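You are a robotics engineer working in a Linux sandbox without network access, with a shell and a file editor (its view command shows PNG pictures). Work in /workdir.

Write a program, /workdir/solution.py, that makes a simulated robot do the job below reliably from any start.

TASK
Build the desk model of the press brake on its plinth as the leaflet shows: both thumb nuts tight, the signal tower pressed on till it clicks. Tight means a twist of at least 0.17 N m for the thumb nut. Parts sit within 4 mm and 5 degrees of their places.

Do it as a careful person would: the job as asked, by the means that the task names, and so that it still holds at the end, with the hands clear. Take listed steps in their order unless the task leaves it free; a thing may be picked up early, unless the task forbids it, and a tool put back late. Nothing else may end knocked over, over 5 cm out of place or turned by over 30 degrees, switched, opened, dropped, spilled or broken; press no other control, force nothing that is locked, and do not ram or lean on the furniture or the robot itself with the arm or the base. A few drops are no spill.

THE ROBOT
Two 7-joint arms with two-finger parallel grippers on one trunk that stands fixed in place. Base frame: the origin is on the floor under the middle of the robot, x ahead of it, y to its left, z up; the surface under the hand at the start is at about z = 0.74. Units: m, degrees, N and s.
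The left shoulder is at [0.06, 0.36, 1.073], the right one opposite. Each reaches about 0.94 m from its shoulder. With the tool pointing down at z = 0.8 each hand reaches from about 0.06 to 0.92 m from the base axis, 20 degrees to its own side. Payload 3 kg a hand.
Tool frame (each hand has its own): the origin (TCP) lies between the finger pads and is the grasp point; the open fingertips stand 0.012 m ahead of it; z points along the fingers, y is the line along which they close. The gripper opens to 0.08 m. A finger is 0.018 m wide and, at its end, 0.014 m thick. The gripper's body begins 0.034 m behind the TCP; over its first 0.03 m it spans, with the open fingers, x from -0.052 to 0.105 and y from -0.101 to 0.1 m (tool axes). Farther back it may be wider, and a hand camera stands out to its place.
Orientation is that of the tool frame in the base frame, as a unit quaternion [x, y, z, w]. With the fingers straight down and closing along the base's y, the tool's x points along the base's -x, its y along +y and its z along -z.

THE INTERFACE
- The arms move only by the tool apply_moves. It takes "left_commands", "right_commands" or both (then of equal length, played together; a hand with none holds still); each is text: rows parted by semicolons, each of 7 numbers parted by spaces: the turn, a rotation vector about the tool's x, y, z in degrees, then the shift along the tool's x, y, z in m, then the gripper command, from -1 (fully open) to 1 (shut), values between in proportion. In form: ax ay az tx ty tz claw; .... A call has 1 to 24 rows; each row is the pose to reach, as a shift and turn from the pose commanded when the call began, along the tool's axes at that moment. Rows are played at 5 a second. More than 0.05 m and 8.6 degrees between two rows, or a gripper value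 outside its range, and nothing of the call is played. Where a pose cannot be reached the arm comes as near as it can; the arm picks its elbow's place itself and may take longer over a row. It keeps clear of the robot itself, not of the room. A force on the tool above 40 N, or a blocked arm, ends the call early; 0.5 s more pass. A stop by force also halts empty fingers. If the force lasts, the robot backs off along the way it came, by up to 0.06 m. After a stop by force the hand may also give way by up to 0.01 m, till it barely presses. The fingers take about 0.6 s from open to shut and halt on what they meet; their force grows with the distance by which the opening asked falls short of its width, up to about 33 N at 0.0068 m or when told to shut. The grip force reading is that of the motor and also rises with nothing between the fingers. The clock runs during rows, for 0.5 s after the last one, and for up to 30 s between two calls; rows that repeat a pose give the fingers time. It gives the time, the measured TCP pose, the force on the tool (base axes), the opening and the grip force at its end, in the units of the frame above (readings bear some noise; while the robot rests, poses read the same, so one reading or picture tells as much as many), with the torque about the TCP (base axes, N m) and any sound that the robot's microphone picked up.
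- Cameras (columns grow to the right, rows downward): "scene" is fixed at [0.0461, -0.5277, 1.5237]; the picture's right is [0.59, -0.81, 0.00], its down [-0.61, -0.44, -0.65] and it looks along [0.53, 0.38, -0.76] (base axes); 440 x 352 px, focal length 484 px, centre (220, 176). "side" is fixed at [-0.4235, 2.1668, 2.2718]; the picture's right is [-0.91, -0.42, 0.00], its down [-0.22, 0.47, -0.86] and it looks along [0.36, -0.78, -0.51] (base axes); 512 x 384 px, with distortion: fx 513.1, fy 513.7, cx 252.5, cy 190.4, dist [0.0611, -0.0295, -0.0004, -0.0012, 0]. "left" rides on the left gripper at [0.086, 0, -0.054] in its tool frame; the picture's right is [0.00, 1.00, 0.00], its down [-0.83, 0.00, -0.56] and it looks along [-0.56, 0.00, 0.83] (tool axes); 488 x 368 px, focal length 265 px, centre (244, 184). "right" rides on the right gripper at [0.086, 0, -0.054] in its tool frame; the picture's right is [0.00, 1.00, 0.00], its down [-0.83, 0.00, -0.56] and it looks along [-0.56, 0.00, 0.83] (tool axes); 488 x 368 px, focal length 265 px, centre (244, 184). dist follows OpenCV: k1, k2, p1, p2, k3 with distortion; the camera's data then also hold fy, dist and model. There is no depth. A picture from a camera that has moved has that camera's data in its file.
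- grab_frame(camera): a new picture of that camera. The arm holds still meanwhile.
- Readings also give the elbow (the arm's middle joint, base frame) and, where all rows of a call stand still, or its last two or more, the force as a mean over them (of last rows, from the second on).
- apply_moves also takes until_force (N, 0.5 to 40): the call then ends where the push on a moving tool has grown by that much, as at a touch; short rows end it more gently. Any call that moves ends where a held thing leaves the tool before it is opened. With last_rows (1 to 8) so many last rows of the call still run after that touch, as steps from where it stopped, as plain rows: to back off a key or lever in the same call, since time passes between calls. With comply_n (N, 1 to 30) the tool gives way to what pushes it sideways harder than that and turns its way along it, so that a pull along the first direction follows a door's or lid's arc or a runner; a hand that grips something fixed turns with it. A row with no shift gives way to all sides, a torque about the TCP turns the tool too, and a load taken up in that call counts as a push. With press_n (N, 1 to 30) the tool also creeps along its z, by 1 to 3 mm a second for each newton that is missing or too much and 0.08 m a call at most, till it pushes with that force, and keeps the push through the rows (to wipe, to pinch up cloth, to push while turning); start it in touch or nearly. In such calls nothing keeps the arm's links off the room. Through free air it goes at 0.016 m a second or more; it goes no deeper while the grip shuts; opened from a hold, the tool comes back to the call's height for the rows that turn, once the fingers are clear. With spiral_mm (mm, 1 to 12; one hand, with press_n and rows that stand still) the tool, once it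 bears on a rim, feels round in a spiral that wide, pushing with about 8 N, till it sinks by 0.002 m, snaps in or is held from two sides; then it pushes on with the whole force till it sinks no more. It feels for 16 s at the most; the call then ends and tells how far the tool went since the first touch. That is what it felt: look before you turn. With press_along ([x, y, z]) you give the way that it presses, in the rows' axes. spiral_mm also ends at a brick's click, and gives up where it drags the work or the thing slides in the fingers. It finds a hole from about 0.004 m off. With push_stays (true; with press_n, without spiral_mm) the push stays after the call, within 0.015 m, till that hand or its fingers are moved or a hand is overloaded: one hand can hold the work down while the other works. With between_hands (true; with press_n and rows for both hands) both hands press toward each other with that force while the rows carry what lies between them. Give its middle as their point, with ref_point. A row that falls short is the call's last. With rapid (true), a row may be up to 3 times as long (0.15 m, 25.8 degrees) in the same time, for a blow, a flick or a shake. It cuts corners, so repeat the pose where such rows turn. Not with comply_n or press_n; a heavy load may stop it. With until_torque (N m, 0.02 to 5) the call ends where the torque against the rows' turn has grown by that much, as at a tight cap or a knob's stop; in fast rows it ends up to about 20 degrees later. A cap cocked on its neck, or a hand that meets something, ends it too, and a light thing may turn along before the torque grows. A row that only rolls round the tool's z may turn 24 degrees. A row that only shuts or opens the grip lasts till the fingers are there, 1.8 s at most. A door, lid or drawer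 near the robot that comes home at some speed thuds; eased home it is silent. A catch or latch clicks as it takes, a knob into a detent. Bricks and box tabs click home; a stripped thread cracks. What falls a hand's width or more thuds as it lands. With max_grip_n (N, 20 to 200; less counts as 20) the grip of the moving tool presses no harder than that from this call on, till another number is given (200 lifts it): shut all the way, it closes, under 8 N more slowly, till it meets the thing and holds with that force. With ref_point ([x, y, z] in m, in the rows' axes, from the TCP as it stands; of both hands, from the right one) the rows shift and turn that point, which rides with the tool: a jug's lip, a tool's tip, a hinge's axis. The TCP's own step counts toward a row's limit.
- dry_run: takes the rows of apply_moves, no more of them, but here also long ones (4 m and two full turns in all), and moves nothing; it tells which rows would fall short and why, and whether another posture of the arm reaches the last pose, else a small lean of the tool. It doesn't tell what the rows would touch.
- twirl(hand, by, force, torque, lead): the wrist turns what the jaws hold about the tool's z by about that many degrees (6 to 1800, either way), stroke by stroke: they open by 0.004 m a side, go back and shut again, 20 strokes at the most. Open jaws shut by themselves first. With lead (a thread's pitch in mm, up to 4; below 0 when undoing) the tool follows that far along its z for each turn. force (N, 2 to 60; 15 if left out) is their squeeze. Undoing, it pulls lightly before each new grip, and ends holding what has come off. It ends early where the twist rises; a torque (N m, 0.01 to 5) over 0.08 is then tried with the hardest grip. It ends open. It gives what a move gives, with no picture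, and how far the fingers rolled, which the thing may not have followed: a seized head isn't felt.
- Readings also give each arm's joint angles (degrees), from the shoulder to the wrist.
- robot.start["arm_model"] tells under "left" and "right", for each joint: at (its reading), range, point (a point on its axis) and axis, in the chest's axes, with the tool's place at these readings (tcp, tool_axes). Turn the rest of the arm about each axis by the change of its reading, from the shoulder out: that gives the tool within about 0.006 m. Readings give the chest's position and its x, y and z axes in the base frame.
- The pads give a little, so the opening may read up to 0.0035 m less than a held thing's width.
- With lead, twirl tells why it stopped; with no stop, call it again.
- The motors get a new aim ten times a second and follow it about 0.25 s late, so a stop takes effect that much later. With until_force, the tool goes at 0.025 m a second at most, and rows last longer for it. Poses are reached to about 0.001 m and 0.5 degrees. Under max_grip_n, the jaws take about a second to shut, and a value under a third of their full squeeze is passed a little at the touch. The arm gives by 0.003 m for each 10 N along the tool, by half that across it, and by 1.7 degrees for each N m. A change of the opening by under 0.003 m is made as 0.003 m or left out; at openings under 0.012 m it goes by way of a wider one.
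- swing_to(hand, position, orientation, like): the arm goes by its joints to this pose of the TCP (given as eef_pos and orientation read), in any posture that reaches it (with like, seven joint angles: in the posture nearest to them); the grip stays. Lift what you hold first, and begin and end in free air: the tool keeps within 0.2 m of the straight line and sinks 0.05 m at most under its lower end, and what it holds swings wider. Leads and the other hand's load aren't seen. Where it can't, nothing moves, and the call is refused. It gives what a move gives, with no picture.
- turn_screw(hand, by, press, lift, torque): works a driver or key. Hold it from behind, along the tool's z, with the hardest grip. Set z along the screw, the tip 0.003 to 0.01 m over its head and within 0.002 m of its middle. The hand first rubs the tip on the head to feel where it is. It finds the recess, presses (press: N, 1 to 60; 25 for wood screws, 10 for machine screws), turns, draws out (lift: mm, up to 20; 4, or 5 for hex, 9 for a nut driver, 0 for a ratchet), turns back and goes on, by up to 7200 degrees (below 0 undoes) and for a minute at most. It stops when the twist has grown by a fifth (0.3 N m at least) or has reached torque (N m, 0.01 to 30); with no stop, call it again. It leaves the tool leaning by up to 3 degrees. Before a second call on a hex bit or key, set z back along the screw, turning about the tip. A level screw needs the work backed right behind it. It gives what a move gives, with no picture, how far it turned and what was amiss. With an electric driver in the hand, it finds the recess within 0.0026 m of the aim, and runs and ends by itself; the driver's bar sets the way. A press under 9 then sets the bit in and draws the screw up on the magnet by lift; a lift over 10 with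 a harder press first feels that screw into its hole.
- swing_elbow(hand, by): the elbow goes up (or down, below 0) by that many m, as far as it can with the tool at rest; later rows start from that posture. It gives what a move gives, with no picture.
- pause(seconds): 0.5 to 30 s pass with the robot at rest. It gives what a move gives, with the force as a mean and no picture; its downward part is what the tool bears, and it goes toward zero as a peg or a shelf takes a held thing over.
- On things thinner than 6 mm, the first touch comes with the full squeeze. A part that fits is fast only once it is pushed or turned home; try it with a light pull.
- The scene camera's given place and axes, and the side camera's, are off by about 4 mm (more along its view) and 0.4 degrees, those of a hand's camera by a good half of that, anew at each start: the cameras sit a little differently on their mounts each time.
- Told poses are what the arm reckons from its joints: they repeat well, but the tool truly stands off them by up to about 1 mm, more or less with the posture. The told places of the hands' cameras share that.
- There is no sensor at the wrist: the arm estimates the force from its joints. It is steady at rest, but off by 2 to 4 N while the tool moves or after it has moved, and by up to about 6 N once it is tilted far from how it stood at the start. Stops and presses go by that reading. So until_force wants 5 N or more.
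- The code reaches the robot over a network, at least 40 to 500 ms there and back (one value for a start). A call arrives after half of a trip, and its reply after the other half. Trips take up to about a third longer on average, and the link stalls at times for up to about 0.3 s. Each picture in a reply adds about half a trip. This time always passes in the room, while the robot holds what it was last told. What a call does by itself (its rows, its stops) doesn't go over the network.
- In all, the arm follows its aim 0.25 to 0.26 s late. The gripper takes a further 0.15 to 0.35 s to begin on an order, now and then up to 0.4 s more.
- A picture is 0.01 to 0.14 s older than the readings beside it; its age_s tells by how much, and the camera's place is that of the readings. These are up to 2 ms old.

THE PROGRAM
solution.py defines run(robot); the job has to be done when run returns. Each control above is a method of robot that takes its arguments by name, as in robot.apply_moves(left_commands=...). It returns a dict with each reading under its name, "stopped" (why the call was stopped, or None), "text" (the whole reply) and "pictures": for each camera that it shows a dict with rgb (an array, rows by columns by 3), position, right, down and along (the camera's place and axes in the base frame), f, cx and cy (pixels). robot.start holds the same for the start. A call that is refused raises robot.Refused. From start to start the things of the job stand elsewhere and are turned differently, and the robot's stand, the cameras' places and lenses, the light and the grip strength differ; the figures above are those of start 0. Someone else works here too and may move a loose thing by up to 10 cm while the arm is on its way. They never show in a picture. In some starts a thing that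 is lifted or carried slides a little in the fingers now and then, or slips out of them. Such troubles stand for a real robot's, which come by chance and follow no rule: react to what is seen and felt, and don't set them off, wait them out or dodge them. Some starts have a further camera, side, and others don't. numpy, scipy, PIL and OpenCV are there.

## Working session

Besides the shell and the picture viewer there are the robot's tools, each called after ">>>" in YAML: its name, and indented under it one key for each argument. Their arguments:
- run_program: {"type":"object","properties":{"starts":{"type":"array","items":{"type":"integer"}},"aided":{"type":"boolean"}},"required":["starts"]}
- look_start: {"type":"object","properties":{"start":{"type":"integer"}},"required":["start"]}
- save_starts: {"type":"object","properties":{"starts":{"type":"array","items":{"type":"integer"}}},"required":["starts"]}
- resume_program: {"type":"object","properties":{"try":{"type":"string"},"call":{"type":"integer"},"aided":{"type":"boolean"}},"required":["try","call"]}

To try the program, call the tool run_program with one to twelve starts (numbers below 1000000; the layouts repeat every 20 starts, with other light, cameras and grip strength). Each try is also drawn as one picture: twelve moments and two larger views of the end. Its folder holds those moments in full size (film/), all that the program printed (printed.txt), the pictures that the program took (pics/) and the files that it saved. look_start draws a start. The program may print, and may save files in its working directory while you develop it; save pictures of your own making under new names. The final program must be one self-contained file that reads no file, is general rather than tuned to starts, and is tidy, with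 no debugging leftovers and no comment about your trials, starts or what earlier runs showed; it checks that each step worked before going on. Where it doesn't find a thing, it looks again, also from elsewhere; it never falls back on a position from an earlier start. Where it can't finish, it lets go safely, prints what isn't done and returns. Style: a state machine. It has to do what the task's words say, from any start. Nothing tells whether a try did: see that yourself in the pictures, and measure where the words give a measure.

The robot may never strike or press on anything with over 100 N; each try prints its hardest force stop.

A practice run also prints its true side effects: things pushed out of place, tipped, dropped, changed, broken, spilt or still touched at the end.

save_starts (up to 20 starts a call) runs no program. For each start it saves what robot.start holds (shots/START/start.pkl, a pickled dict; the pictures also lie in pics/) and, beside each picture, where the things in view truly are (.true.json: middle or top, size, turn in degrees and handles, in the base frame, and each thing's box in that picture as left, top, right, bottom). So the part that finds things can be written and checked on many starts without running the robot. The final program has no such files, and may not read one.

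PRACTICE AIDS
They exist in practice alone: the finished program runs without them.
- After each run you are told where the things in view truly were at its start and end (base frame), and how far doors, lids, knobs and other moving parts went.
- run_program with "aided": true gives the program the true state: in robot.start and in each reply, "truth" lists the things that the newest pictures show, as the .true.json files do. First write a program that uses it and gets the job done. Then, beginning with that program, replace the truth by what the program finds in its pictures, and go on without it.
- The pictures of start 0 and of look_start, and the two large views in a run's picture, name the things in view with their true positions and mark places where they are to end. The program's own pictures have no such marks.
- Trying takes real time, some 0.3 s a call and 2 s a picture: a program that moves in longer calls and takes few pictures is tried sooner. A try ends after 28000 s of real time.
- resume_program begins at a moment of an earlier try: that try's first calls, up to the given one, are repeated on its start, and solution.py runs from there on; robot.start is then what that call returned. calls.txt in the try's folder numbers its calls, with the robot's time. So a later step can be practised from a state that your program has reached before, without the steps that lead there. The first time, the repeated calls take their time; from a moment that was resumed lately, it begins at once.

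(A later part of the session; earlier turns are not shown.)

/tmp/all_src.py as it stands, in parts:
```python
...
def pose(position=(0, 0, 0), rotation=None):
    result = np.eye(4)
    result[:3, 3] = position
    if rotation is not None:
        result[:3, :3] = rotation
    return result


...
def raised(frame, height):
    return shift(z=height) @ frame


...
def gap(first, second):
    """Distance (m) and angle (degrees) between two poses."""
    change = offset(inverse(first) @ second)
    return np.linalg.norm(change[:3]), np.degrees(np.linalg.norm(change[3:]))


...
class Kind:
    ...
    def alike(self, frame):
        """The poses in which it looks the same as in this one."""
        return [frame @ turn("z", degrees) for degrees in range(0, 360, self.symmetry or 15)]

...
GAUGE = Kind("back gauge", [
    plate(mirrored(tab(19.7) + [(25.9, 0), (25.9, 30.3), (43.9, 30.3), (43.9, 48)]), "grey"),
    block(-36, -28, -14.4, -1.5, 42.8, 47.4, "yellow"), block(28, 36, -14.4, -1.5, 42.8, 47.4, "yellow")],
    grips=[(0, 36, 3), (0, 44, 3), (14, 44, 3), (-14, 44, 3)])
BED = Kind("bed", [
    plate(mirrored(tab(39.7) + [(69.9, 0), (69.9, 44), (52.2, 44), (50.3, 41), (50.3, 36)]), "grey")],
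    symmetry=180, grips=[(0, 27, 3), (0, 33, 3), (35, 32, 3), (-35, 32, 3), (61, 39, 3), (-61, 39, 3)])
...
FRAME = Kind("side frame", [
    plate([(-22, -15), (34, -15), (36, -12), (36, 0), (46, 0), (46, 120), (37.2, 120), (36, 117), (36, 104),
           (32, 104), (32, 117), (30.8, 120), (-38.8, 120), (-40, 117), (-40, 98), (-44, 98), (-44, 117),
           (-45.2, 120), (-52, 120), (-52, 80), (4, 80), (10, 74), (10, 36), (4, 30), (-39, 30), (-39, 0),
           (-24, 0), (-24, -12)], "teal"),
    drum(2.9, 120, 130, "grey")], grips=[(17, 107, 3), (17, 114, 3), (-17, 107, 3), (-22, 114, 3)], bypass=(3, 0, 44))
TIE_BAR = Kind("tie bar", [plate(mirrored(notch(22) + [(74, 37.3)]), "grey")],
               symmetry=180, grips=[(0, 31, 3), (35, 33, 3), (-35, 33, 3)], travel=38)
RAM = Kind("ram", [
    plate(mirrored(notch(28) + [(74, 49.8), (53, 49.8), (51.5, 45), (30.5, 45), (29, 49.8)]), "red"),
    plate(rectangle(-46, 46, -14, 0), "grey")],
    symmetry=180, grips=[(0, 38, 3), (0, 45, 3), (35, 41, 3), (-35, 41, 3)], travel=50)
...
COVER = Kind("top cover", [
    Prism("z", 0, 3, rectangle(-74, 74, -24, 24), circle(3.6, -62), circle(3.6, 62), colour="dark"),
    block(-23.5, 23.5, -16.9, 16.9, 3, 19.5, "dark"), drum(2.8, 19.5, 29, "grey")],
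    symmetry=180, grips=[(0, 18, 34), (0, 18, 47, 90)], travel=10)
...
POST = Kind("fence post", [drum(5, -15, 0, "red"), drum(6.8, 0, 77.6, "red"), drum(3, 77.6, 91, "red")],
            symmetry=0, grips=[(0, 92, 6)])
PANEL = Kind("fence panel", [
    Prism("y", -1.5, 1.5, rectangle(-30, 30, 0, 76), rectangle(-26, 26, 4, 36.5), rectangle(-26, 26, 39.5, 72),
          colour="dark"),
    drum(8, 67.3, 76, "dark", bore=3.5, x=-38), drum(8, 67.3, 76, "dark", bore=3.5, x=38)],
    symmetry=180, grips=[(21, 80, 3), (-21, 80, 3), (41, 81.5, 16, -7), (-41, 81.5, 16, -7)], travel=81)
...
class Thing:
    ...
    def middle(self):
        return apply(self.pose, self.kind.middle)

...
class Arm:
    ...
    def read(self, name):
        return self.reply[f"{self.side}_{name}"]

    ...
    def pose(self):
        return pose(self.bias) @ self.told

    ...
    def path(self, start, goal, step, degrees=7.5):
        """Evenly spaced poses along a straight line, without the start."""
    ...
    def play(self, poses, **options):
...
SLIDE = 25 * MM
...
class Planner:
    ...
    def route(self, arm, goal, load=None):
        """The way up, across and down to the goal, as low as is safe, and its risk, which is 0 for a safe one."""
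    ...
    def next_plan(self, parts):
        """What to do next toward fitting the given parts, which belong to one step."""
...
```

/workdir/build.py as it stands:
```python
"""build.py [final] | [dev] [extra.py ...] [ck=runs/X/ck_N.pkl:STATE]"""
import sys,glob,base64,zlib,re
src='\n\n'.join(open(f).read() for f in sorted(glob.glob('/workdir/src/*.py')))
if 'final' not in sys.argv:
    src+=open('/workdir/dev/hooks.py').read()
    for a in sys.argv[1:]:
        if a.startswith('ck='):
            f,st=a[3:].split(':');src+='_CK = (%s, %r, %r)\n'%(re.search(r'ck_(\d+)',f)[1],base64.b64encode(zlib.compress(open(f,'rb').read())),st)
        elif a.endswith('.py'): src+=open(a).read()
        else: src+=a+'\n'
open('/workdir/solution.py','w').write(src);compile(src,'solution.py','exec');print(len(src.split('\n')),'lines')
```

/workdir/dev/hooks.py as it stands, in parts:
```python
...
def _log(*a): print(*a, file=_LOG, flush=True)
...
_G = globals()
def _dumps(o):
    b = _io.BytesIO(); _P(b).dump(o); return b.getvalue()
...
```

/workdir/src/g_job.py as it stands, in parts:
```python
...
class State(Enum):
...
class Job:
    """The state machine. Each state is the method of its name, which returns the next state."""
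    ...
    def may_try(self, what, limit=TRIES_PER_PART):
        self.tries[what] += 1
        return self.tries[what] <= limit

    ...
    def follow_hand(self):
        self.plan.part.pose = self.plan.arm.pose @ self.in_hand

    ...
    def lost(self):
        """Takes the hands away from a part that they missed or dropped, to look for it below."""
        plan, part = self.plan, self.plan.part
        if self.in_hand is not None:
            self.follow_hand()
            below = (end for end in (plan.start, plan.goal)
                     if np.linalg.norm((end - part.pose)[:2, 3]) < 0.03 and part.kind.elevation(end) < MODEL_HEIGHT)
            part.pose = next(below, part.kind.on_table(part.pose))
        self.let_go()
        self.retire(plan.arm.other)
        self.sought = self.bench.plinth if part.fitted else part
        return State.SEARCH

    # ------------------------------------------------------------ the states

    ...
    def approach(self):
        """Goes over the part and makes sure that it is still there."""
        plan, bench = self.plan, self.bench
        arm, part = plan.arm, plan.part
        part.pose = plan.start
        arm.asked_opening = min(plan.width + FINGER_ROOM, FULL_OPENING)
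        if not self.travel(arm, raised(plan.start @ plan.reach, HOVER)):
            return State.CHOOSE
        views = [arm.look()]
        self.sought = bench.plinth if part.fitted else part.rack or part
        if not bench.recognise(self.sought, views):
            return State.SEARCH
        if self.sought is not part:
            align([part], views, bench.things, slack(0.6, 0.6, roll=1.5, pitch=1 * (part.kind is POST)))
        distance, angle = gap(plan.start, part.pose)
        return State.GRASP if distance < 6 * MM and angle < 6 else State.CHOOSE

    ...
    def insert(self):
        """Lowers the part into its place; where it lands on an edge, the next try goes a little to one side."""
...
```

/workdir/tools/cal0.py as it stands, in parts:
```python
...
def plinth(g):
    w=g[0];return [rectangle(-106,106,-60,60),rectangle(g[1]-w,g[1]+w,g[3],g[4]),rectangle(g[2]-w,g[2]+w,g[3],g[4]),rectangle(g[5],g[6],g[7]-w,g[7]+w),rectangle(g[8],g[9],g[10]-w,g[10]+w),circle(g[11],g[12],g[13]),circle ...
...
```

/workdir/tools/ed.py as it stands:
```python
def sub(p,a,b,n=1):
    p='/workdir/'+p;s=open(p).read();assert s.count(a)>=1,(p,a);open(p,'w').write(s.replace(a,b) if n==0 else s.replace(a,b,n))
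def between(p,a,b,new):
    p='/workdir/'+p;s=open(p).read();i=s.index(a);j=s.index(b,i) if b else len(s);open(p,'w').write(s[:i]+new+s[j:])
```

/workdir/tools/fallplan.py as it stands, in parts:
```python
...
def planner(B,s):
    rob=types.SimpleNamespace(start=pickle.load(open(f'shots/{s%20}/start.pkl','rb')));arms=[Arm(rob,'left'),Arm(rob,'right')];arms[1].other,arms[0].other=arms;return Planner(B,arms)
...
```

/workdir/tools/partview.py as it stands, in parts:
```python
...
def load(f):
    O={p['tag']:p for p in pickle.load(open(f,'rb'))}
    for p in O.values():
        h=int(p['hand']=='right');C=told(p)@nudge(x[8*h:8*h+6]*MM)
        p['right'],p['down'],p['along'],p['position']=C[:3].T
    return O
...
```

View /workdir/view/v.png

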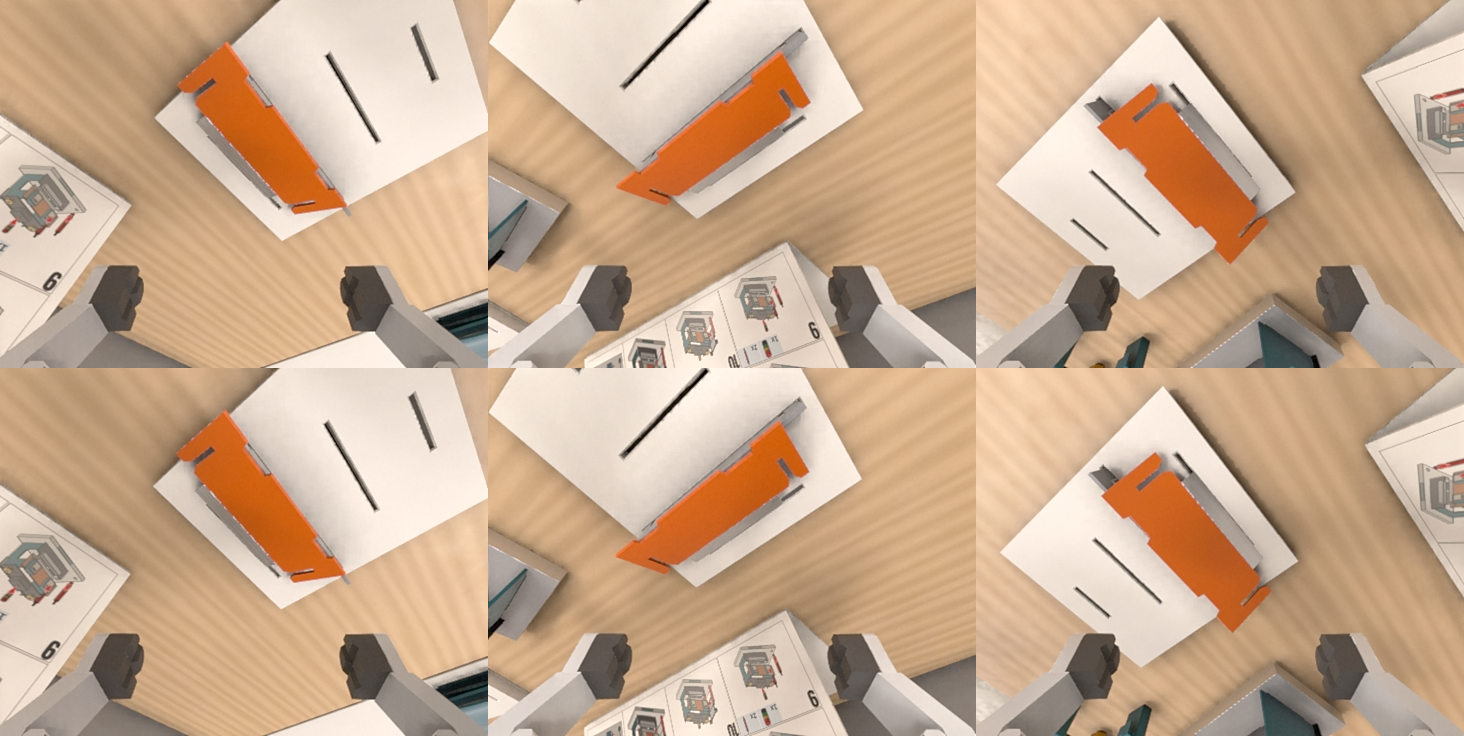

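```bash
cd /workdir && for d in runs/01[6-9]*; do echo "$d $(stat -c %y $d/* | sort | sed -n '1p;$p' | cut -c12-19 | tr '\n' ' ') $(stat -c %w $d | cut -c12-19) $(grep -o 't=[0-9]* cpu=[0-9]*' $d/log.txt | tail -1) $(grep -c ' view ' $d/log.txt)"; done; python -c "import mujoco" 2>&1 | tail -1; ls runs/019_start143 | head -50 | tr '\n' ' '
```

```text
runs/016_start100 00:00:00 03:07:17  03:03:50 t=0 cpu=0 18
runs/016_start102 00:00:00 03:06:52  03:03:08 t=0 cpu=0 18
runs/016_start103 00:00:00 03:06:11  03:02:29 t=0 cpu=0 18
runs/016_start105 00:00:00 03:06:40  03:02:24 t=0 cpu=0 18
runs/016_start106 00:00:00 03:07:13  03:03:49 t=0 cpu=0 18
runs/016_start107 00:00:00 03:07:28  03:03:52 t=0 cpu=0 18
runs/016_start108 00:00:00 03:06:33  03:03:02 t=0 cpu=0 18
runs/016_start112 00:00:00 03:06:45  03:03:09 t=0 cpu=0 18
runs/016_start114 00:00:00 03:05:50  03:02:29 t=0 cpu=0 18
runs/016_start115 00:00:00 03:06:51  03:03:08 t=0 cpu=0 18
runs/016_start118 00:00:00 03:07:23  03:03:44 t=0 cpu=0 18
runs/016_start119 00:00:00 03:06:22  03:02:28 t=0 cpu=0 18
runs/017_start120 00:00:00 04:19:44  03:21:16 t=1311 cpu=84 104
runs/017_start122 00:00:00 04:15:23  03:19:45 t=1126 cpu=87 104
runs/017_start123 00:00:00 03:34:58  03:19:45 t=393 cpu=36 56
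runs/017_start125 00:00:00 04:15:15  03:21:17 t=1179 cpu=87 112
runs/017_start126 00:00:00 04:17:16  03:21:16 t=1238 cpu=88 106
runs/017_start127 00:00:00 04:25:20  03:20:29 t=1460 cpu=100 126
runs/017_start128 00:00:00 03:33:08  03:19:45 t=356 cpu=32 56
runs/017_start132 00:00:00 04:17:03  03:20:29 t=1279 cpu=86 109
runs/017_start134 00:00:00 04:21:17  03:20:30 t=1396 cpu=98 122
runs/017_start135 00:00:00 03:31:41  03:19:45 t=279 cpu=31 34
runs/017_start138 00:00:00 03:53:44  03:21:17 t=830 cpu=80 106
runs/017_start139 00:00:00 04:10:18  03:20:29 t=1098 cpu=84 104
runs/018_start125 00:00:00 05:27:22  04:43:07 t=955 cpu=310 76
runs/018_start139 00:00:00 05:15:09  04:43:05 t=727 cpu=213 62
runs/019_start141 00:00:00 05:40:47  05:32:33 t=231 cpu=38 33
runs/019_start143 00:00:00 06:05:26  05:32:31 t=805 cpu=97 85
runs/019_start144 00:00:00 05:39:40  05:31:00 t=222 cpu=35 33
runs/019_start145 00:00:00 05:39:03  05:31:38 t=189 cpu=37 33
runs/019_start147 00:00:00 05:39:49  05:32:30 t=192 cpu=36 33
runs/019_start148 00:00:00 05:40:06  05:32:33 t=198 cpu=37 33
runs/019_start149 00:00:00 06:25:17  05:30:59 t=994 cpu=92 96
runs/019_start152 00:00:00 06:23:22  05:31:42 t=994 cpu=193 100
runs/019_start154 00:00:00 05:38:57  05:31:00 t=194 cpu=39 33
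runs/019_start155 00:00:00 05:39:45  05:31:41 t=223 cpu=37 33
runs/019_start156 00:00:00 05:49:09  05:31:00 t=410 cpu=54 58
runs/019_start157 00:00:00 05:39:47  05:31:44 t=200 cpu=39 33
calls.txt ck_105.pkl ck_112.pkl ck_125.pkl ck_137.pkl ck_145.pkl ck_153.pkl ck_164.pkl ck_172.pkl ck_179.pkl ck_189.pkl ck_198.pkl ck_208.pkl ck_217.pkl ck_227.pkl ck_236.pkl ck_246.pkl ck_253.pkl ck_257.pkl ck_266.pkl ck_268.pkl ck_277.pkl ck_280.pkl ck_286.pkl ck_288.pkl ck_290.pkl ck_292.pkl ck_294.pkl ck_296.pkl ck_298.pkl ck_300.pkl ck_302.pkl ck_56.pkl ck_67.pkl ck_77.pkl ck_86.pkl ck_96.pkl film film.png log.txt pics printed.txt solution.py views.pkl 
```

```bash
cd /workdir && python - <<'E'
import sys;sys.path.insert(0,'tools')
from ed import *
sub('src/g_job.py','''        part.pose = plan.start
        arm.asked_opening = min''','''        arm.asked_opening = min''')
sub('src/g_job.py','''            return State.SEARCH
        if self.sought is not part:''','''            return State.SEARCH
        part.pose = min(part.kind.alike(part.pose), key=lambda frame: gap(frame, plan.start)[1])
        if self.sought is not part:''')
import json,glob
P={}
for s in range(20):
    for f in glob.glob(f'shots/{s}/pics/*.true.json'):
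        j=json.load(open(f));j=j if isinstance(j,list) else j.get('things',j)
        for u in j:
            if u['name'].endswith('plinth'): P[s]=[round(x,3) for x in u['centre'][:2]]
print(P)
G={0:0,1:0,2:0,4:1,6:1,9:1,10:2,11:2,13:2,16:3,17:3,18:3}
open('dev/drop2.py','w').write('''
# ---- practice: let parts go early on their way
_rng = np.random.default_rng(); _S = _types.SimpleNamespace(todo=None, dropped=set(), searches=0)
_PL = %r
_GROUP = %r
_SCRIPTS = ['GAUGE! FRAME! BED! FRAME! POST!', 'FRAME FRAME! POST! GAUGE BED! POST! PANEL!', 'GAUGE BED FRAME FRAME RAM! TIE_BAR! POST!', 'FRAME FRAME POST POST PANEL! GAUGE! BED!']
_LIMIT = 690
_choose0, _carry0, _search0 = Job.choose, Job.carry, Job.search
def _choose(s):
    _D.job = s; b = s.bench; open('ck_%%d.pkl' %% _D.n, 'wb').write(_dumps(s)); _log('CHOOSE @%%d t=%%.0f' %% (_D.n, _D.clock))
    if _S.todo is None:
        lay = min(_PL, key=lambda k: np.linalg.norm(b.plinth.middle[:2] - _PL[k])); _S.todo = _SCRIPTS[_GROUP.get(lay, 0)].split(); _S.part = None; _S.gone = set()
    while _S.todo and _D.clock < _LIMIT:
        kind = _G[_S.todo[0].rstrip('!')]
        parts = [_S.part] if _S.part else [p for p in b.parts if p.kind is kind and not p.fitted and p not in _S.gone]
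        if parts and not parts[0].fitted and all(p.pose is not None for p in parts) and _S.searches < 6 and all(x.fitted or x is b.plinth for x in parts[0].bearers):
            s.planner.handy = set(b.parts) - {_S.part}; s.planner.overreach = lambda p: 0
            t = _time.process_time(); s.plan = s.planner.next_plan(parts); _log('     planned in %%.1fs' %% (_time.process_time() - t))
            if s.plan and s.may_try(s.plan.part, _TRIES): _S.part = s.plan.part; return State.APPROACH
        if not (parts and parts[0].fitted): _log('GIVEUP %%s @%%d' %% (kind.name, _D.n)); _S.gone.add(_S.part)
        _S.todo.pop(0); _S.part = None; _S.searches = 0
    return State.FINISH
_TRIES = 4
def _search(s):
    _S.searches += 1
    return _search0(s) if _S.searches < 6 and (s.sought.pose is not None or _S.searches < 3) else State.CHOOSE
def _carry(s):
    p = s.plan; part = p.part; arm = p.arm
    if part in _S.dropped or not _S.todo[0].endswith('!'): return _carry0(s)
    _S.dropped.add(part); s.follow_hand(); _log('DROP', part.kind.name, '@%%d' %% _D.n)
    poses = [arm.aim]
    for g in s.planner.route(arm, raised(p.goal @ pose(part.kind.bypass), SLIDE) @ inverse(s.in_hand), part)[0]: poses += arm.path(poses[-1], g, .03)
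    k = min(int(_rng.integers(2, 10)), len(poses) - 4)
    arm.play(poses[1:k + 1]); arm.asked_opening = p.width + .02; arm.play(poses[k + 1:k + 4])
    return s.lost()
Job.choose, Job.carry, Job.search = _choose, _carry, _search
'''%(P,G))
E
python build.py dev/drop2.py
```

```text
{0: [0.579, -0.025], 1: [0.573, -0.079], 2: [0.63, -0.026], 3: [0.804, -0.03], 4: [0.669, -0.057], 5: [0.664, 0.049], 6: [0.662, -0.014], 7: [0.661, 0.113], 8: [0.708, 0.023], 9: [0.682, 0.009], 10: [0.682, 0.004], 11: [0.597, 0.01], 12: [0.707, -0.079], 13: [0.579, -0.05], 14: [0.747, 0.01], 15: [0.617, -0.003], 16: [0.684, -0.029], 17: [0.678, 0.089], 18: [0.597, -0.04], 19: [0.658, -0.05]}
1905 lines
```

```bash
cd /workdir && python - <<'E'
import re
s=open('dev/drop2.py').read()
s=re.sub(r"_SCRIPTS = .*","_SCRIPTS = ['GAUGE! BED! FRAME! FRAME! POST!', 'FRAME! FRAME! POST! POST! PANEL! COVER!', 'GAUGE BED FRAME FRAME RAM! TIE_BAR! POST!', 'FRAME FRAME POST POST PANEL! COVER!']",s)
open('dev/drop2.py','w').write(s)
E
python build.py dev/drop2.py
```

```text
1905 lines
```

>>> run_program:
  starts: [160,161,162,164,166,169,170,171,173,176,177,179]
  aided: true

```text
start 160: the program crashed; ended at 133 s after 60 calls; force stops 0; side effects: none; picture: runs/020_start160/film.png
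truly, at the start (base frame, m): model plinth middle [0.579, -0.025, 0.749], turned -84.0 degrees; model bed middle [0.63, 0.24, 0.772], turned -112.0 degrees; model die middle [0.756, -0.07, 0.748], turned 115.0 degrees; model back gauge middle [0.577, 0.261, 0.774], turned -112.0 degrees; side frame middle [0.627, -0.225, 0.815], turned -87.0 degrees; side frame middle [0.629, -0.275, 0.815], turned -87.0 degrees; tie bar middle [0.677, 0.221, 0.762], turned -112.0 degrees; model ram middle [0.722, 0.203, 0.775], turned -112.0 degrees; drive housing middle [0.441, -0.096, 0.76], turned -165.0 degrees; drive housing middle [0.463, 0.026, 0.76], turned -114.0 degrees; top cover middle [0.48, -0.341, 0.754], turned 159.0 degrees; fence post middle [0.611, -0.364, 0.796], turned -87.0 degrees; fence post middle [0.675, -0.361, 0.796], turned -87.0 degrees; fence panel middle [0.641, -0.321, 0.781], turned -87.0 degrees; thumb nut middle [0.475, -0.26, 0.747], turned -46.0 degrees; thumb nut middle [0.748, -0.377, 0.747], turned 77.0 degrees
truly, at the end (base frame, m): model plinth middle [0.579, -0.025, 0.749], turned -84.0 degrees; model bed middle [0.63, 0.24, 0.772], turned -112.0 degrees; model die middle [0.756, -0.07, 0.748], turned 115.0 degrees; model back gauge middle [0.577, 0.261, 0.774], turned -112.0 degrees; side frame middle [0.627, -0.225, 0.815], turned -87.0 degrees; side frame middle [0.629, -0.275, 0.815], turned -87.0 degrees; tie bar middle [0.677, 0.221, 0.762], turned -112.0 degrees; model ram middle [0.722, 0.203, 0.775], turned -112.0 degrees; drive housing middle [0.441, -0.096, 0.76], turned -165.0 degrees; drive housing middle [0.463, 0.026, 0.76], turned -114.0 degrees; top cover middle [0.48, -0.341, 0.754], turned 159.0 degrees; fence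 post middle [0.611, -0.364, 0.796], turned -87.0 degrees; fence post middle [0.675, -0.361, 0.796], turned -87.0 degrees; fence panel middle [0.641, -0.321, 0.781], turned -87.0 degrees; thumb nut middle [0.475, -0.26, 0.747], turned -46.0 degrees; thumb nut middle [0.748, -0.377, 0.747], turned 77.0 degrees
Traceback (most recent call last):
  File "solution.py", line 1868, in run
    job.run(state)
    ~~~~~~~^^^^^^^
  File "solution.py", line 1416, in run
    state = getattr(self, state.name.lower())()
  File "solution.py", line 1856, in g
    return f(s)
  File "solution.py", line 1560, in approach
    views = [arm.look()]
             ~~~~~~~~^^
  File "solution.py", line 886, in look
    picture = self.robot.grab_frame(camera=self.side)["pictures"][self.side]
              ~~~~~~~~~~~~~~~~~~~~~^^^^^^^^^^^^^^^^^^
  File "solution.py", line 1816, in call
    with open('views.pkl', 'ab') as f: _pk.dump(dict(pic=r['pictures'][k['camera']], side=k['camera'], job=_dumps(_D.job), truth=_D.truth, state=_D.state, n=_D.views), f)
                                                                                                           ~~~~~~^^^^^^^^
  File "solution.py", line 1805, in _dumps
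    b = _io.BytesIO(); _P(b).dump(o); return b.getvalue()
                       ~~~~~~~~~~^^^
AttributeError: Can't get local object '_choose.<locals>.<lambda>'

start 161: the program crashed; ended at 150 s after 60 calls; force stops 0; side effects: none; picture: runs/020_start161/film.png
truly, at the start (base frame, m): model plinth middle [0.573, -0.079, 0.749], turned 134.0 degrees; model bed middle [0.571, 0.188, 0.772], turned -110.0 degrees; model die middle [0.37, -0.057, 0.748], turned 76.0 degrees; model back gauge middle [0.517, 0.208, 0.774], turned -110.0 degrees; side frame middle [0.556, -0.297, 0.815], turned -84.0 degrees; side frame middle [0.561, -0.347, 0.815], turned -84.0 degrees; tie bar middle [0.618, 0.17, 0.762], turned -110.0 degrees; model ram middle [0.664, 0.153, 0.775], turned -110.0 degrees; drive housing middle [0.419, 0.183, 0.76], turned 69.0 degrees; drive housing middle [0.344, 0.168, 0.76], turned 69.0 degrees; top cover middle [0.406, -0.426, 0.754], turned -131.0 degrees; fence post middle [0.548, -0.437, 0.796], turned -84.0 degrees; fence post middle [0.612, -0.43, 0.796], turned -84.0 degrees; fence panel middle [0.575, -0.392, 0.781], turned -84.0 degrees; thumb nut middle [0.695, -0.27, 0.747], turned -131.0 degrees; thumb nut middle [0.428, 0.012, 0.747], turned 91.0 degrees
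truly, at the end (base frame, m): model plinth middle [0.573, -0.079, 0.749], turned 134.0 degrees; model bed middle [0.571, 0.188, 0.772], turned -110.0 degrees; model die middle [0.37, -0.057, 0.748], turned 76.0 degrees; model back gauge middle [0.517, 0.208, 0.774], turned -110.0 degrees; side frame middle [0.556, -0.297, 0.815], turned -84.0 degrees; side frame middle [0.561, -0.347, 0.815], turned -84.0 degrees; tie bar middle [0.618, 0.17, 0.762], turned -110.0 degrees; model ram middle [0.664, 0.153, 0.775], turned -110.0 degrees; drive housing middle [0.419, 0.183, 0.76], turned 69.0 degrees; drive housing middle [0.344, 0.168, 0.76], turned 69.0 degrees; top cover middle [0.406, -0.426, 0.754], turned -131.0 degrees; fence post middle [0.548, -0.437, 0.796], turned -84.0 degrees; fence post middle [0.612, -0.43, 0.796], turned -84.0 degrees; fence panel middle [0.575, -0.392, 0.781], turned -84.0 degrees; thumb nut middle [0.695, -0.27, 0.747], turned -131.0 degrees; thumb nut middle [0.428, 0.012, 0.747], turned 91.0 degrees
Traceback (most recent call last):
  File "solution.py", line 1868, in run
    job.run(state)
    ~~~~~~~^^^^^^^
  File "solution.py", line 1416, in run
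    state = getattr(self, state.name.lower())()
  File "solution.py", line 1856, in g
    return f(s)
  File "solution.py", line 1560, in approach
    views = [arm.look()]
             ~~~~~~~~^^
  File "solution.py", line 886, in look
    picture = self.robot.grab_frame(camera=self.side)["pictures"][self.side]
              ~~~~~~~~~~~~~~~~~~~~~^^^^^^^^^^^^^^^^^^
  File "solution.py", line 1816, in call
    with open('views.pkl', 'ab') as f: _pk.dump(dict(pic=r['pictures'][k['camera']], side=k['camera'], job=_dumps(_D.job), truth=_D.truth, state=_D.state, n=_D.views), f)
                                                                                                           ~~~~~~^^^^^^^^
  File "solution.py", line 1805, in _dumps
    b = _io.BytesIO(); _P(b).dump(o); return b.getvalue()
                       ~~~~~~~~~~^^^
AttributeError: Can't get local object '_choose.<locals>.<lambda>'

start 162: the program crashed; ended at 146 s after 60 calls; force stops 0; side effects: none; picture: runs/020_start162/film.png
truly, at the start (base frame, m): model plinth middle [0.63, -0.026, 0.749], turned 173.0 degrees; model bed middle [0.727, 0.289, 0.772], turned -96.0 degrees; model die middle [0.564, 0.247, 0.748], turned 16.0 degrees; model back gauge middle [0.671, 0.295, 0.774], turned -96.0 degrees; side frame middle [0.726, -0.173, 0.815], turned -90.0 degrees; side frame middle [0.726, -0.223, 0.815], turned -90.0 degrees; tie bar middle [0.777, 0.283, 0.762], turned -96.0 degrees; model ram middle [0.826, 0.278, 0.775], turned -96.0 degrees; drive housing middle [0.611, -0.19, 0.76], turned 116.0 degrees; drive housing middle [0.535, -0.191, 0.76], turned -97.0 degrees; top cover middle [0.558, -0.282, 0.754], turned 175.0 degrees; fence post middle [0.703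, -0.312, 0.796], turned -90.0 degrees; fence post middle [0.767, -0.312, 0.796], turned -90.0 degrees; fence panel middle [0.735, -0.27, 0.781], turned -90.0 degrees; thumb nut middle [0.532, -0.141, 0.747], turned 108.0 degrees; thumb nut middle [0.889, -0.307, 0.747], turned -166.0 degrees
truly, at the end (base frame, m): model plinth middle [0.63, -0.026, 0.749], turned 173.0 degrees; model bed middle [0.727, 0.289, 0.772], turned -96.0 degrees; model die middle [0.564, 0.247, 0.748], turned 16.0 degrees; model back gauge middle [0.671, 0.295, 0.774], turned -96.0 degrees; side frame middle [0.726, -0.173, 0.815], turned -90.0 degrees; side frame middle [0.726, -0.223, 0.815], turned -90.0 degrees; tie bar middle [0.777, 0.283, 0.762], turned -96.0 degrees; model ram middle [0.826, 0.278, 0.775], turned -96.0 degrees; drive housing middle [0.611, -0.19, 0.76], turned 116.0 degrees; drive housing middle [0.535, -0.191, 0.76], turned -97.0 degrees; top cover middle [0.558, -0.282, 0.754], turned 175.0 degrees; fence post middle [0.703, -0.312, 0.796], turned -90.0 degrees; fence post middle [0.767, -0.312, 0.796], turned -90.0 degrees; fence panel middle [0.735, -0.27, 0.781], turned -90.0 degrees; thumb nut middle [0.532, -0.141, 0.747], turned 108.0 degrees; thumb nut middle [0.889, -0.307, 0.747], turned -166.0 degrees
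Traceback (most recent call last):
  File "solution.py", line 1868, in run
    job.run(state)
    ~~~~~~~^^^^^^^
  File "solution.py", line 1416, in run
    state = getattr(self, state.name.lower())()
  File "solution.py", line 1856, in g
    return f(s)
  File "solution.py", line 1560, in approach
    views = [arm.look()]
             ~~~~~~~~^^
  File "solution.py", line 886, in look
    picture = self.robot.grab_frame(camera=self.side)["pictures"][self.side]
              ~~~~~~~~~~~~~~~~~~~~~^^^^^^^^^^^^^^^^^^
  File "solution.py", line 1816, in call
    with open('views.pkl', 'ab') as f: _pk.dump(dict(pic=r['pictures'][k['camera']], side=k['camera'], job=_dumps(_D.job), truth=_D.truth, state=_D.state, n=_D.views), f)
                                                                                                           ~~~~~~^^^^^^^^
  File "solution.py", line 1805, in _dumps
    b = _io.BytesIO(); _P(b).dump(o); return b.getvalue()
                       ~~~~~~~~~~^^^
AttributeError: Can't get local object '_choose.<locals>.<lambda>'

start 164: the program crashed; ended at 123 s after 60 calls; force stops 0; side effects: none; picture: runs/020_start164/film.png
truly, at the start (base frame, m): model plinth middle [0.669, -0.057, 0.749], turned 96.0 degrees; model bed middle [0.638, 0.264, 0.772], turned -111.0 degrees; model die middle [0.473, 0.282, 0.748], turned 143.0 degrees; model back gauge middle [0.585, 0.284, 0.774], turned -111.0 degrees; side frame middle [0.7, -0.219, 0.815], turned -85.0 degrees; side frame middle [0.705, -0.269, 0.815], turned -85.0 degrees; tie bar middle [0.684, 0.246, 0.762], turned -111.0 degrees; model ram middle [0.731, 0.228, 0.775], turned -111.0 degrees; drive housing middle [0.439, 0.023, 0.76], turned 120.0 degrees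; drive housing middle [0.49, 0.167, 0.76], turned 38.0 degrees; top cover middle [0.513, -0.465, 0.754], turned -146.0 degrees; fence post middle [0.689, -0.359, 0.796], turned -85.0 degrees; fence post middle [0.753, -0.354, 0.796], turned -85.0 degrees; fence panel middle [0.717, -0.315, 0.781], turned -85.0 degrees; thumb nut middle [0.772, 0.037, 0.747], turned 25.0 degrees; thumb nut middle [0.47, -0.041, 0.747], turned 71.0 degrees
truly, at the end (base frame, m): model plinth middle [0.669, -0.057, 0.749], turned 96.0 degrees; model bed middle [0.638, 0.264, 0.772], turned -111.0 degrees; model die middle [0.473, 0.282, 0.748], turned 143.0 degrees; model back gauge middle [0.585, 0.284, 0.774], turned -111.0 degrees; side frame middle [0.7, -0.219, 0.815], turned -85.0 degrees; side frame middle [0.705, -0.269, 0.815], turned -85.0 degrees; tie bar middle [0.684, 0.246, 0.762], turned -111.0 degrees; model ram middle [0.731, 0.228, 0.775], turned -111.0 degrees; drive housing middle [0.439, 0.023, 0.76], turned 120.0 degrees; drive housing middle [0.49, 0.167, 0.76], turned 38.0 degrees; top cover middle [0.513, -0.465, 0.754], turned -146.0 degrees; fence post middle [0.689, -0.359, 0.796], turned -85.0 degrees; fence post middle [0.753, -0.354, 0.796], turned -85.0 degrees; fence panel middle [0.717, -0.315, 0.781], turned -85.0 degrees; thumb nut middle [0.772, 0.037, 0.747], turned 25.0 degrees; thumb nut middle [0.47, -0.041, 0.747], turned 71.0 degrees
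Traceback (most recent call last):
  File "solution.py", line 1868, in run
    job.run(state)
    ~~~~~~~^^^^^^^
  File "solution.py", line 1416, in run
    state = getattr(self, state.name.lower())()
  File "solution.py", line 1856, in g
    return f(s)
  File "solution.py", line 1560, in approach
    views = [arm.look()]
             ~~~~~~~~^^
  File "solution.py", line 886, in look
    picture = self.robot.grab_frame(camera=self.side)["pictures"][self.side]
              ~~~~~~~~~~~~~~~~~~~~~^^^^^^^^^^^^^^^^^^
  File "solution.py", line 1816, in call
    with open('views.pkl', 'ab') as f: _pk.dump(dict(pic=r['pictures'][k['camera']], side=k['camera'], job=_dumps(_D.job), truth=_D.truth, state=_D.state, n=_D.views), f)
                                                                                                           ~~~~~~^^^^^^^^
  File "solution.py", line 1805, in _dumps
    b = _io.BytesIO(); _P(b).dump(o); return b.getvalue()
                       ~~~~~~~~~~^^^
AttributeError: Can't get local object '_choose.<locals>.<lambda>'

start 166: the program crashed; ended at 139 s after 60 calls; force stops 0; side effects: none; picture: runs/020_start166/film.png
truly, at the start (base frame, m): model plinth middle [0.662, -0.014, 0.749], turned 91.0 degrees; model bed middle [0.644, 0.238, 0.772], turned -72.0 degrees; model die middle [0.508, -0.19, 0.748], turned -148.0 degrees; model back gauge middle [0.59, 0.22, 0.774], turned -72.0 degrees; side frame middle [0.676, -0.223, 0.815], turned -90.0 degrees; side frame middle [0.676, -0.273, 0.815], turned -90.0 degrees; tie bar middle [0.691, 0.253, 0.762], turned -72.0 degrees; model ram middle [0.738, 0.269, 0.775], turned -72.0 degrees; drive housing middle [0.779, 0.087, 0.76], turned 88.0 degrees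; drive housing middle [0.809, 0.015, 0.76], turned -83.0 degrees; top cover middle [0.49, -0.349, 0.754], turned -108.0 degrees; fence post middle [0.653, -0.362, 0.796], turned -90.0 degrees; fence post middle [0.717, -0.362, 0.796], turned -90.0 degrees; fence panel middle [0.685, -0.32, 0.781], turned -90.0 degrees; thumb nut middle [0.772, -0.095, 0.747], turned -6.0 degrees; thumb nut middle [0.788, -0.411, 0.747], turned -166.0 degrees
truly, at the end (base frame, m): model plinth middle [0.662, -0.014, 0.749], turned 91.0 degrees; model bed middle [0.644, 0.238, 0.772], turned -72.0 degrees; model die middle [0.508, -0.19, 0.748], turned -148.0 degrees; model back gauge middle [0.59, 0.22, 0.774], turned -72.0 degrees; side frame middle [0.676, -0.223, 0.815], turned -90.0 degrees; side frame middle [0.676, -0.273, 0.815], turned -90.0 degrees; tie bar middle [0.691, 0.253, 0.762], turned -72.0 degrees; model ram middle [0.738, 0.269, 0.775], turned -72.0 degrees; drive housing middle [0.779, 0.087, 0.76], turned 88.0 degrees; drive housing middle [0.809, 0.015, 0.76], turned -83.0 degrees; top cover middle [0.49, -0.349, 0.754], turned -108.0 degrees; fence post middle [0.653, -0.362, 0.796], turned -90.0 degrees; fence post middle [0.717, -0.362, 0.796], turned -90.0 degrees; fence panel middle [0.685, -0.32, 0.781], turned -90.0 degrees; thumb nut middle [0.772, -0.095, 0.747], turned -6.0 degrees; thumb nut middle [0.788, -0.411, 0.747], turned -166.0 degrees
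Traceback (most recent call last):
  File "solution.py", line 1868, in run
    job.run(state)
    ~~~~~~~^^^^^^^
  File "solution.py", line 1416, in run
    state = getattr(self, state.name.lower())()
  File "solution.py", line 1856, in g
    return f(s)
  File "solution.py", line 1560, in approach
    views = [arm.look()]
             ~~~~~~~~^^
  File "solution.py", line 886, in look
    picture = self.robot.grab_frame(camera=self.side)["pictures"][self.side]
              ~~~~~~~~~~~~~~~~~~~~~^^^^^^^^^^^^^^^^^^
  File "solution.py", line 1816, in call
    with open('views.pkl', 'ab') as f: _pk.dump(dict(pic=r['pictures'][k['camera']], side=k['camera'], job=_dumps(_D.job), truth=_D.truth, state=_D.state, n=_D.views), f)
                                                                                                           ~~~~~~^^^^^^^^
  File "solution.py", line 1805, in _dumps
    b = _io.BytesIO(); _P(b).dump(o); return b.getvalue()
                       ~~~~~~~~~~^^^
AttributeError: Can't get local object '_choose.<locals>.<lambda>'

start 169: the program crashed; ended at 126 s after 60 calls; force stops 0; side effects: none; picture: runs/020_start169/film.png
truly, at the start (base frame, m): model plinth middle [0.682, 0.009, 0.749], turned 97.0 degrees; model bed middle [0.686, 0.3, 0.772], turned -83.0 degrees; model die middle [0.522, 0.079, 0.748], turned -159.0 degrees; model back gauge middle [0.63, 0.294, 0.774], turned -83.0 degrees; side frame middle [0.761, -0.187, 0.815], turned -89.0 degrees; side frame middle [0.761, -0.237, 0.815], turned -89.0 degrees; tie bar middle [0.736, 0.306, 0.762], turned -83.0 degrees; model ram middle [0.785, 0.312, 0.775], turned -83.0 degrees; drive housing middle [0.538, -0.14, 0.76], turned -154.0 degrees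; drive housing middle [0.5, -0.004, 0.76], turned -116.0 degrees; top cover middle [0.578, -0.351, 0.754], turned 151.0 degrees; fence post middle [0.74, -0.326, 0.796], turned -89.0 degrees; fence post middle [0.804, -0.325, 0.796], turned -89.0 degrees; fence panel middle [0.771, -0.283, 0.781], turned -89.0 degrees; thumb nut middle [0.532, 0.159, 0.747], turned -166.0 degrees; thumb nut middle [0.788, -0.043, 0.747], turned 89.0 degrees
truly, at the end (base frame, m): model plinth middle [0.682, 0.009, 0.749], turned 97.0 degrees; model bed middle [0.686, 0.3, 0.772], turned -83.0 degrees; model die middle [0.522, 0.079, 0.748], turned -159.0 degrees; model back gauge middle [0.63, 0.294, 0.774], turned -83.0 degrees; side frame middle [0.761, -0.187, 0.815], turned -89.0 degrees; side frame middle [0.761, -0.237, 0.815], turned -89.0 degrees; tie bar middle [0.736, 0.306, 0.762], turned -83.0 degrees; model ram middle [0.785, 0.312, 0.775], turned -83.0 degrees; drive housing middle [0.538, -0.14, 0.76], turned -154.0 degrees; drive housing middle [0.5, -0.004, 0.76], turned -116.0 degrees; top cover middle [0.578, -0.351, 0.754], turned 151.0 degrees; fence post middle [0.74, -0.326, 0.796], turned -89.0 degrees; fence post middle [0.804, -0.325, 0.796], turned -89.0 degrees; fence panel middle [0.771, -0.283, 0.781], turned -89.0 degrees; thumb nut middle [0.532, 0.159, 0.747], turned -166.0 degrees; thumb nut middle [0.788, -0.043, 0.747], turned 89.0 degrees
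Traceback (most recent call last):
  File "solution.py", line 1868, in run
    job.run(state)
    ~~~~~~~^^^^^^^
  File "solution.py", line 1416, in run
    state = getattr(self, state.name.lower())()
  File "solution.py", line 1856, in g
    return f(s)
  File "solution.py", line 1560, in approach
    views = [arm.look()]
             ~~~~~~~~^^
  File "solution.py", line 886, in look
    picture = self.robot.grab_frame(camera=self.side)["pictures"][self.side]
              ~~~~~~~~~~~~~~~~~~~~~^^^^^^^^^^^^^^^^^^
  File "solution.py", line 1816, in call
    with open('views.pkl', 'ab') as f: _pk.dump(dict(pic=r['pictures'][k['camera']], side=k['camera'], job=_dumps(_D.job), truth=_D.truth, state=_D.state, n=_D.views), f)
                                                                                                           ~~~~~~^^^^^^^^
  File "solution.py", line 1805, in _dumps
    b = _io.BytesIO(); _P(b).dump(o); return b.getvalue()
                       ~~~~~~~~~~^^^
AttributeError: Can't get local object '_choose.<locals>.<lambda>'

start 170: the program crashed; ended at 134 s after 54 calls; force stops 0; side effects: none; picture: runs/020_start170/film.png
truly, at the start (base frame, m): model plinth middle [0.682, 0.004, 0.749], turned -61.0 degrees; model bed middle [0.635, 0.255, 0.772], turned -90.0 degrees; model die middle [0.478, 0.182, 0.748], turned 62.0 degrees; model back gauge middle [0.578, 0.255, 0.774], turned -90.0 degrees; side frame middle [0.668, -0.178, 0.815], turned -102.0 degrees; side frame middle [0.657, -0.226, 0.815], turned -102.0 degrees; tie bar middle [0.685, 0.255, 0.762], turned -90.0 degrees; model ram middle [0.734, 0.255, 0.775], turned -90.0 degrees; drive housing middle [0.507, 0.021, 0.76], turned -161.0 degrees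; drive housing middle [0.456, -0.014, 0.76], turned -64.0 degrees; top cover middle [0.482, -0.139, 0.754], turned 166.0 degrees; fence post middle [0.616, -0.308, 0.796], turned -102.0 degrees; fence post middle [0.679, -0.321, 0.796], turned -102.0 degrees; fence panel middle [0.656, -0.274, 0.781], turned -102.0 degrees; thumb nut middle [0.443, -0.23, 0.747], turned 94.0 degrees; thumb nut middle [0.634, -0.4, 0.747], turned 142.0 degrees
truly, at the end (base frame, m): model plinth middle [0.682, 0.004, 0.749], turned -61.0 degrees; model bed middle [0.635, 0.255, 0.772], turned -90.0 degrees; model die middle [0.478, 0.182, 0.748], turned 62.0 degrees; model back gauge middle [0.578, 0.255, 0.774], turned -90.0 degrees; side frame middle [0.668, -0.178, 0.815], turned -102.0 degrees; side frame middle [0.657, -0.226, 0.815], turned -102.0 degrees; tie bar middle [0.685, 0.255, 0.762], turned -90.0 degrees; model ram middle [0.734, 0.255, 0.775], turned -90.0 degrees; drive housing middle [0.507, 0.021, 0.76], turned -161.0 degrees; drive housing middle [0.456, -0.014, 0.76], turned -64.0 degrees; top cover middle [0.482, -0.139, 0.754], turned 166.0 degrees; fence post middle [0.616, -0.308, 0.796], turned -102.0 degrees; fence post middle [0.679, -0.321, 0.796], turned -102.0 degrees; fence panel middle [0.656, -0.274, 0.781], turned -102.0 degrees; thumb nut middle [0.443, -0.23, 0.747], turned 94.0 degrees; thumb nut middle [0.634, -0.4, 0.747], turned 142.0 degrees
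Traceback (most recent call last):
  File "solution.py", line 1868, in run
    job.run(state)
    ~~~~~~~^^^^^^^
  File "solution.py", line 1416, in run
    state = getattr(self, state.name.lower())()
  File "solution.py", line 1856, in g
    return f(s)
  File "solution.py", line 1560, in approach
    views = [arm.look()]
             ~~~~~~~~^^
  File "solution.py", line 886, in look
    picture = self.robot.grab_frame(camera=self.side)["pictures"][self.side]
              ~~~~~~~~~~~~~~~~~~~~~^^^^^^^^^^^^^^^^^^
  File "solution.py", line 1816, in call
    with open('views.pkl', 'ab') as f: _pk.dump(dict(pic=r['pictures'][k['camera']], side=k['camera'], job=_dumps(_D.job), truth=_D.truth, state=_D.state, n=_D.views), f)
                                                                                                           ~~~~~~^^^^^^^^
  File "solution.py", line 1805, in _dumps
    b = _io.BytesIO(); _P(b).dump(o); return b.getvalue()
                       ~~~~~~~~~~^^^
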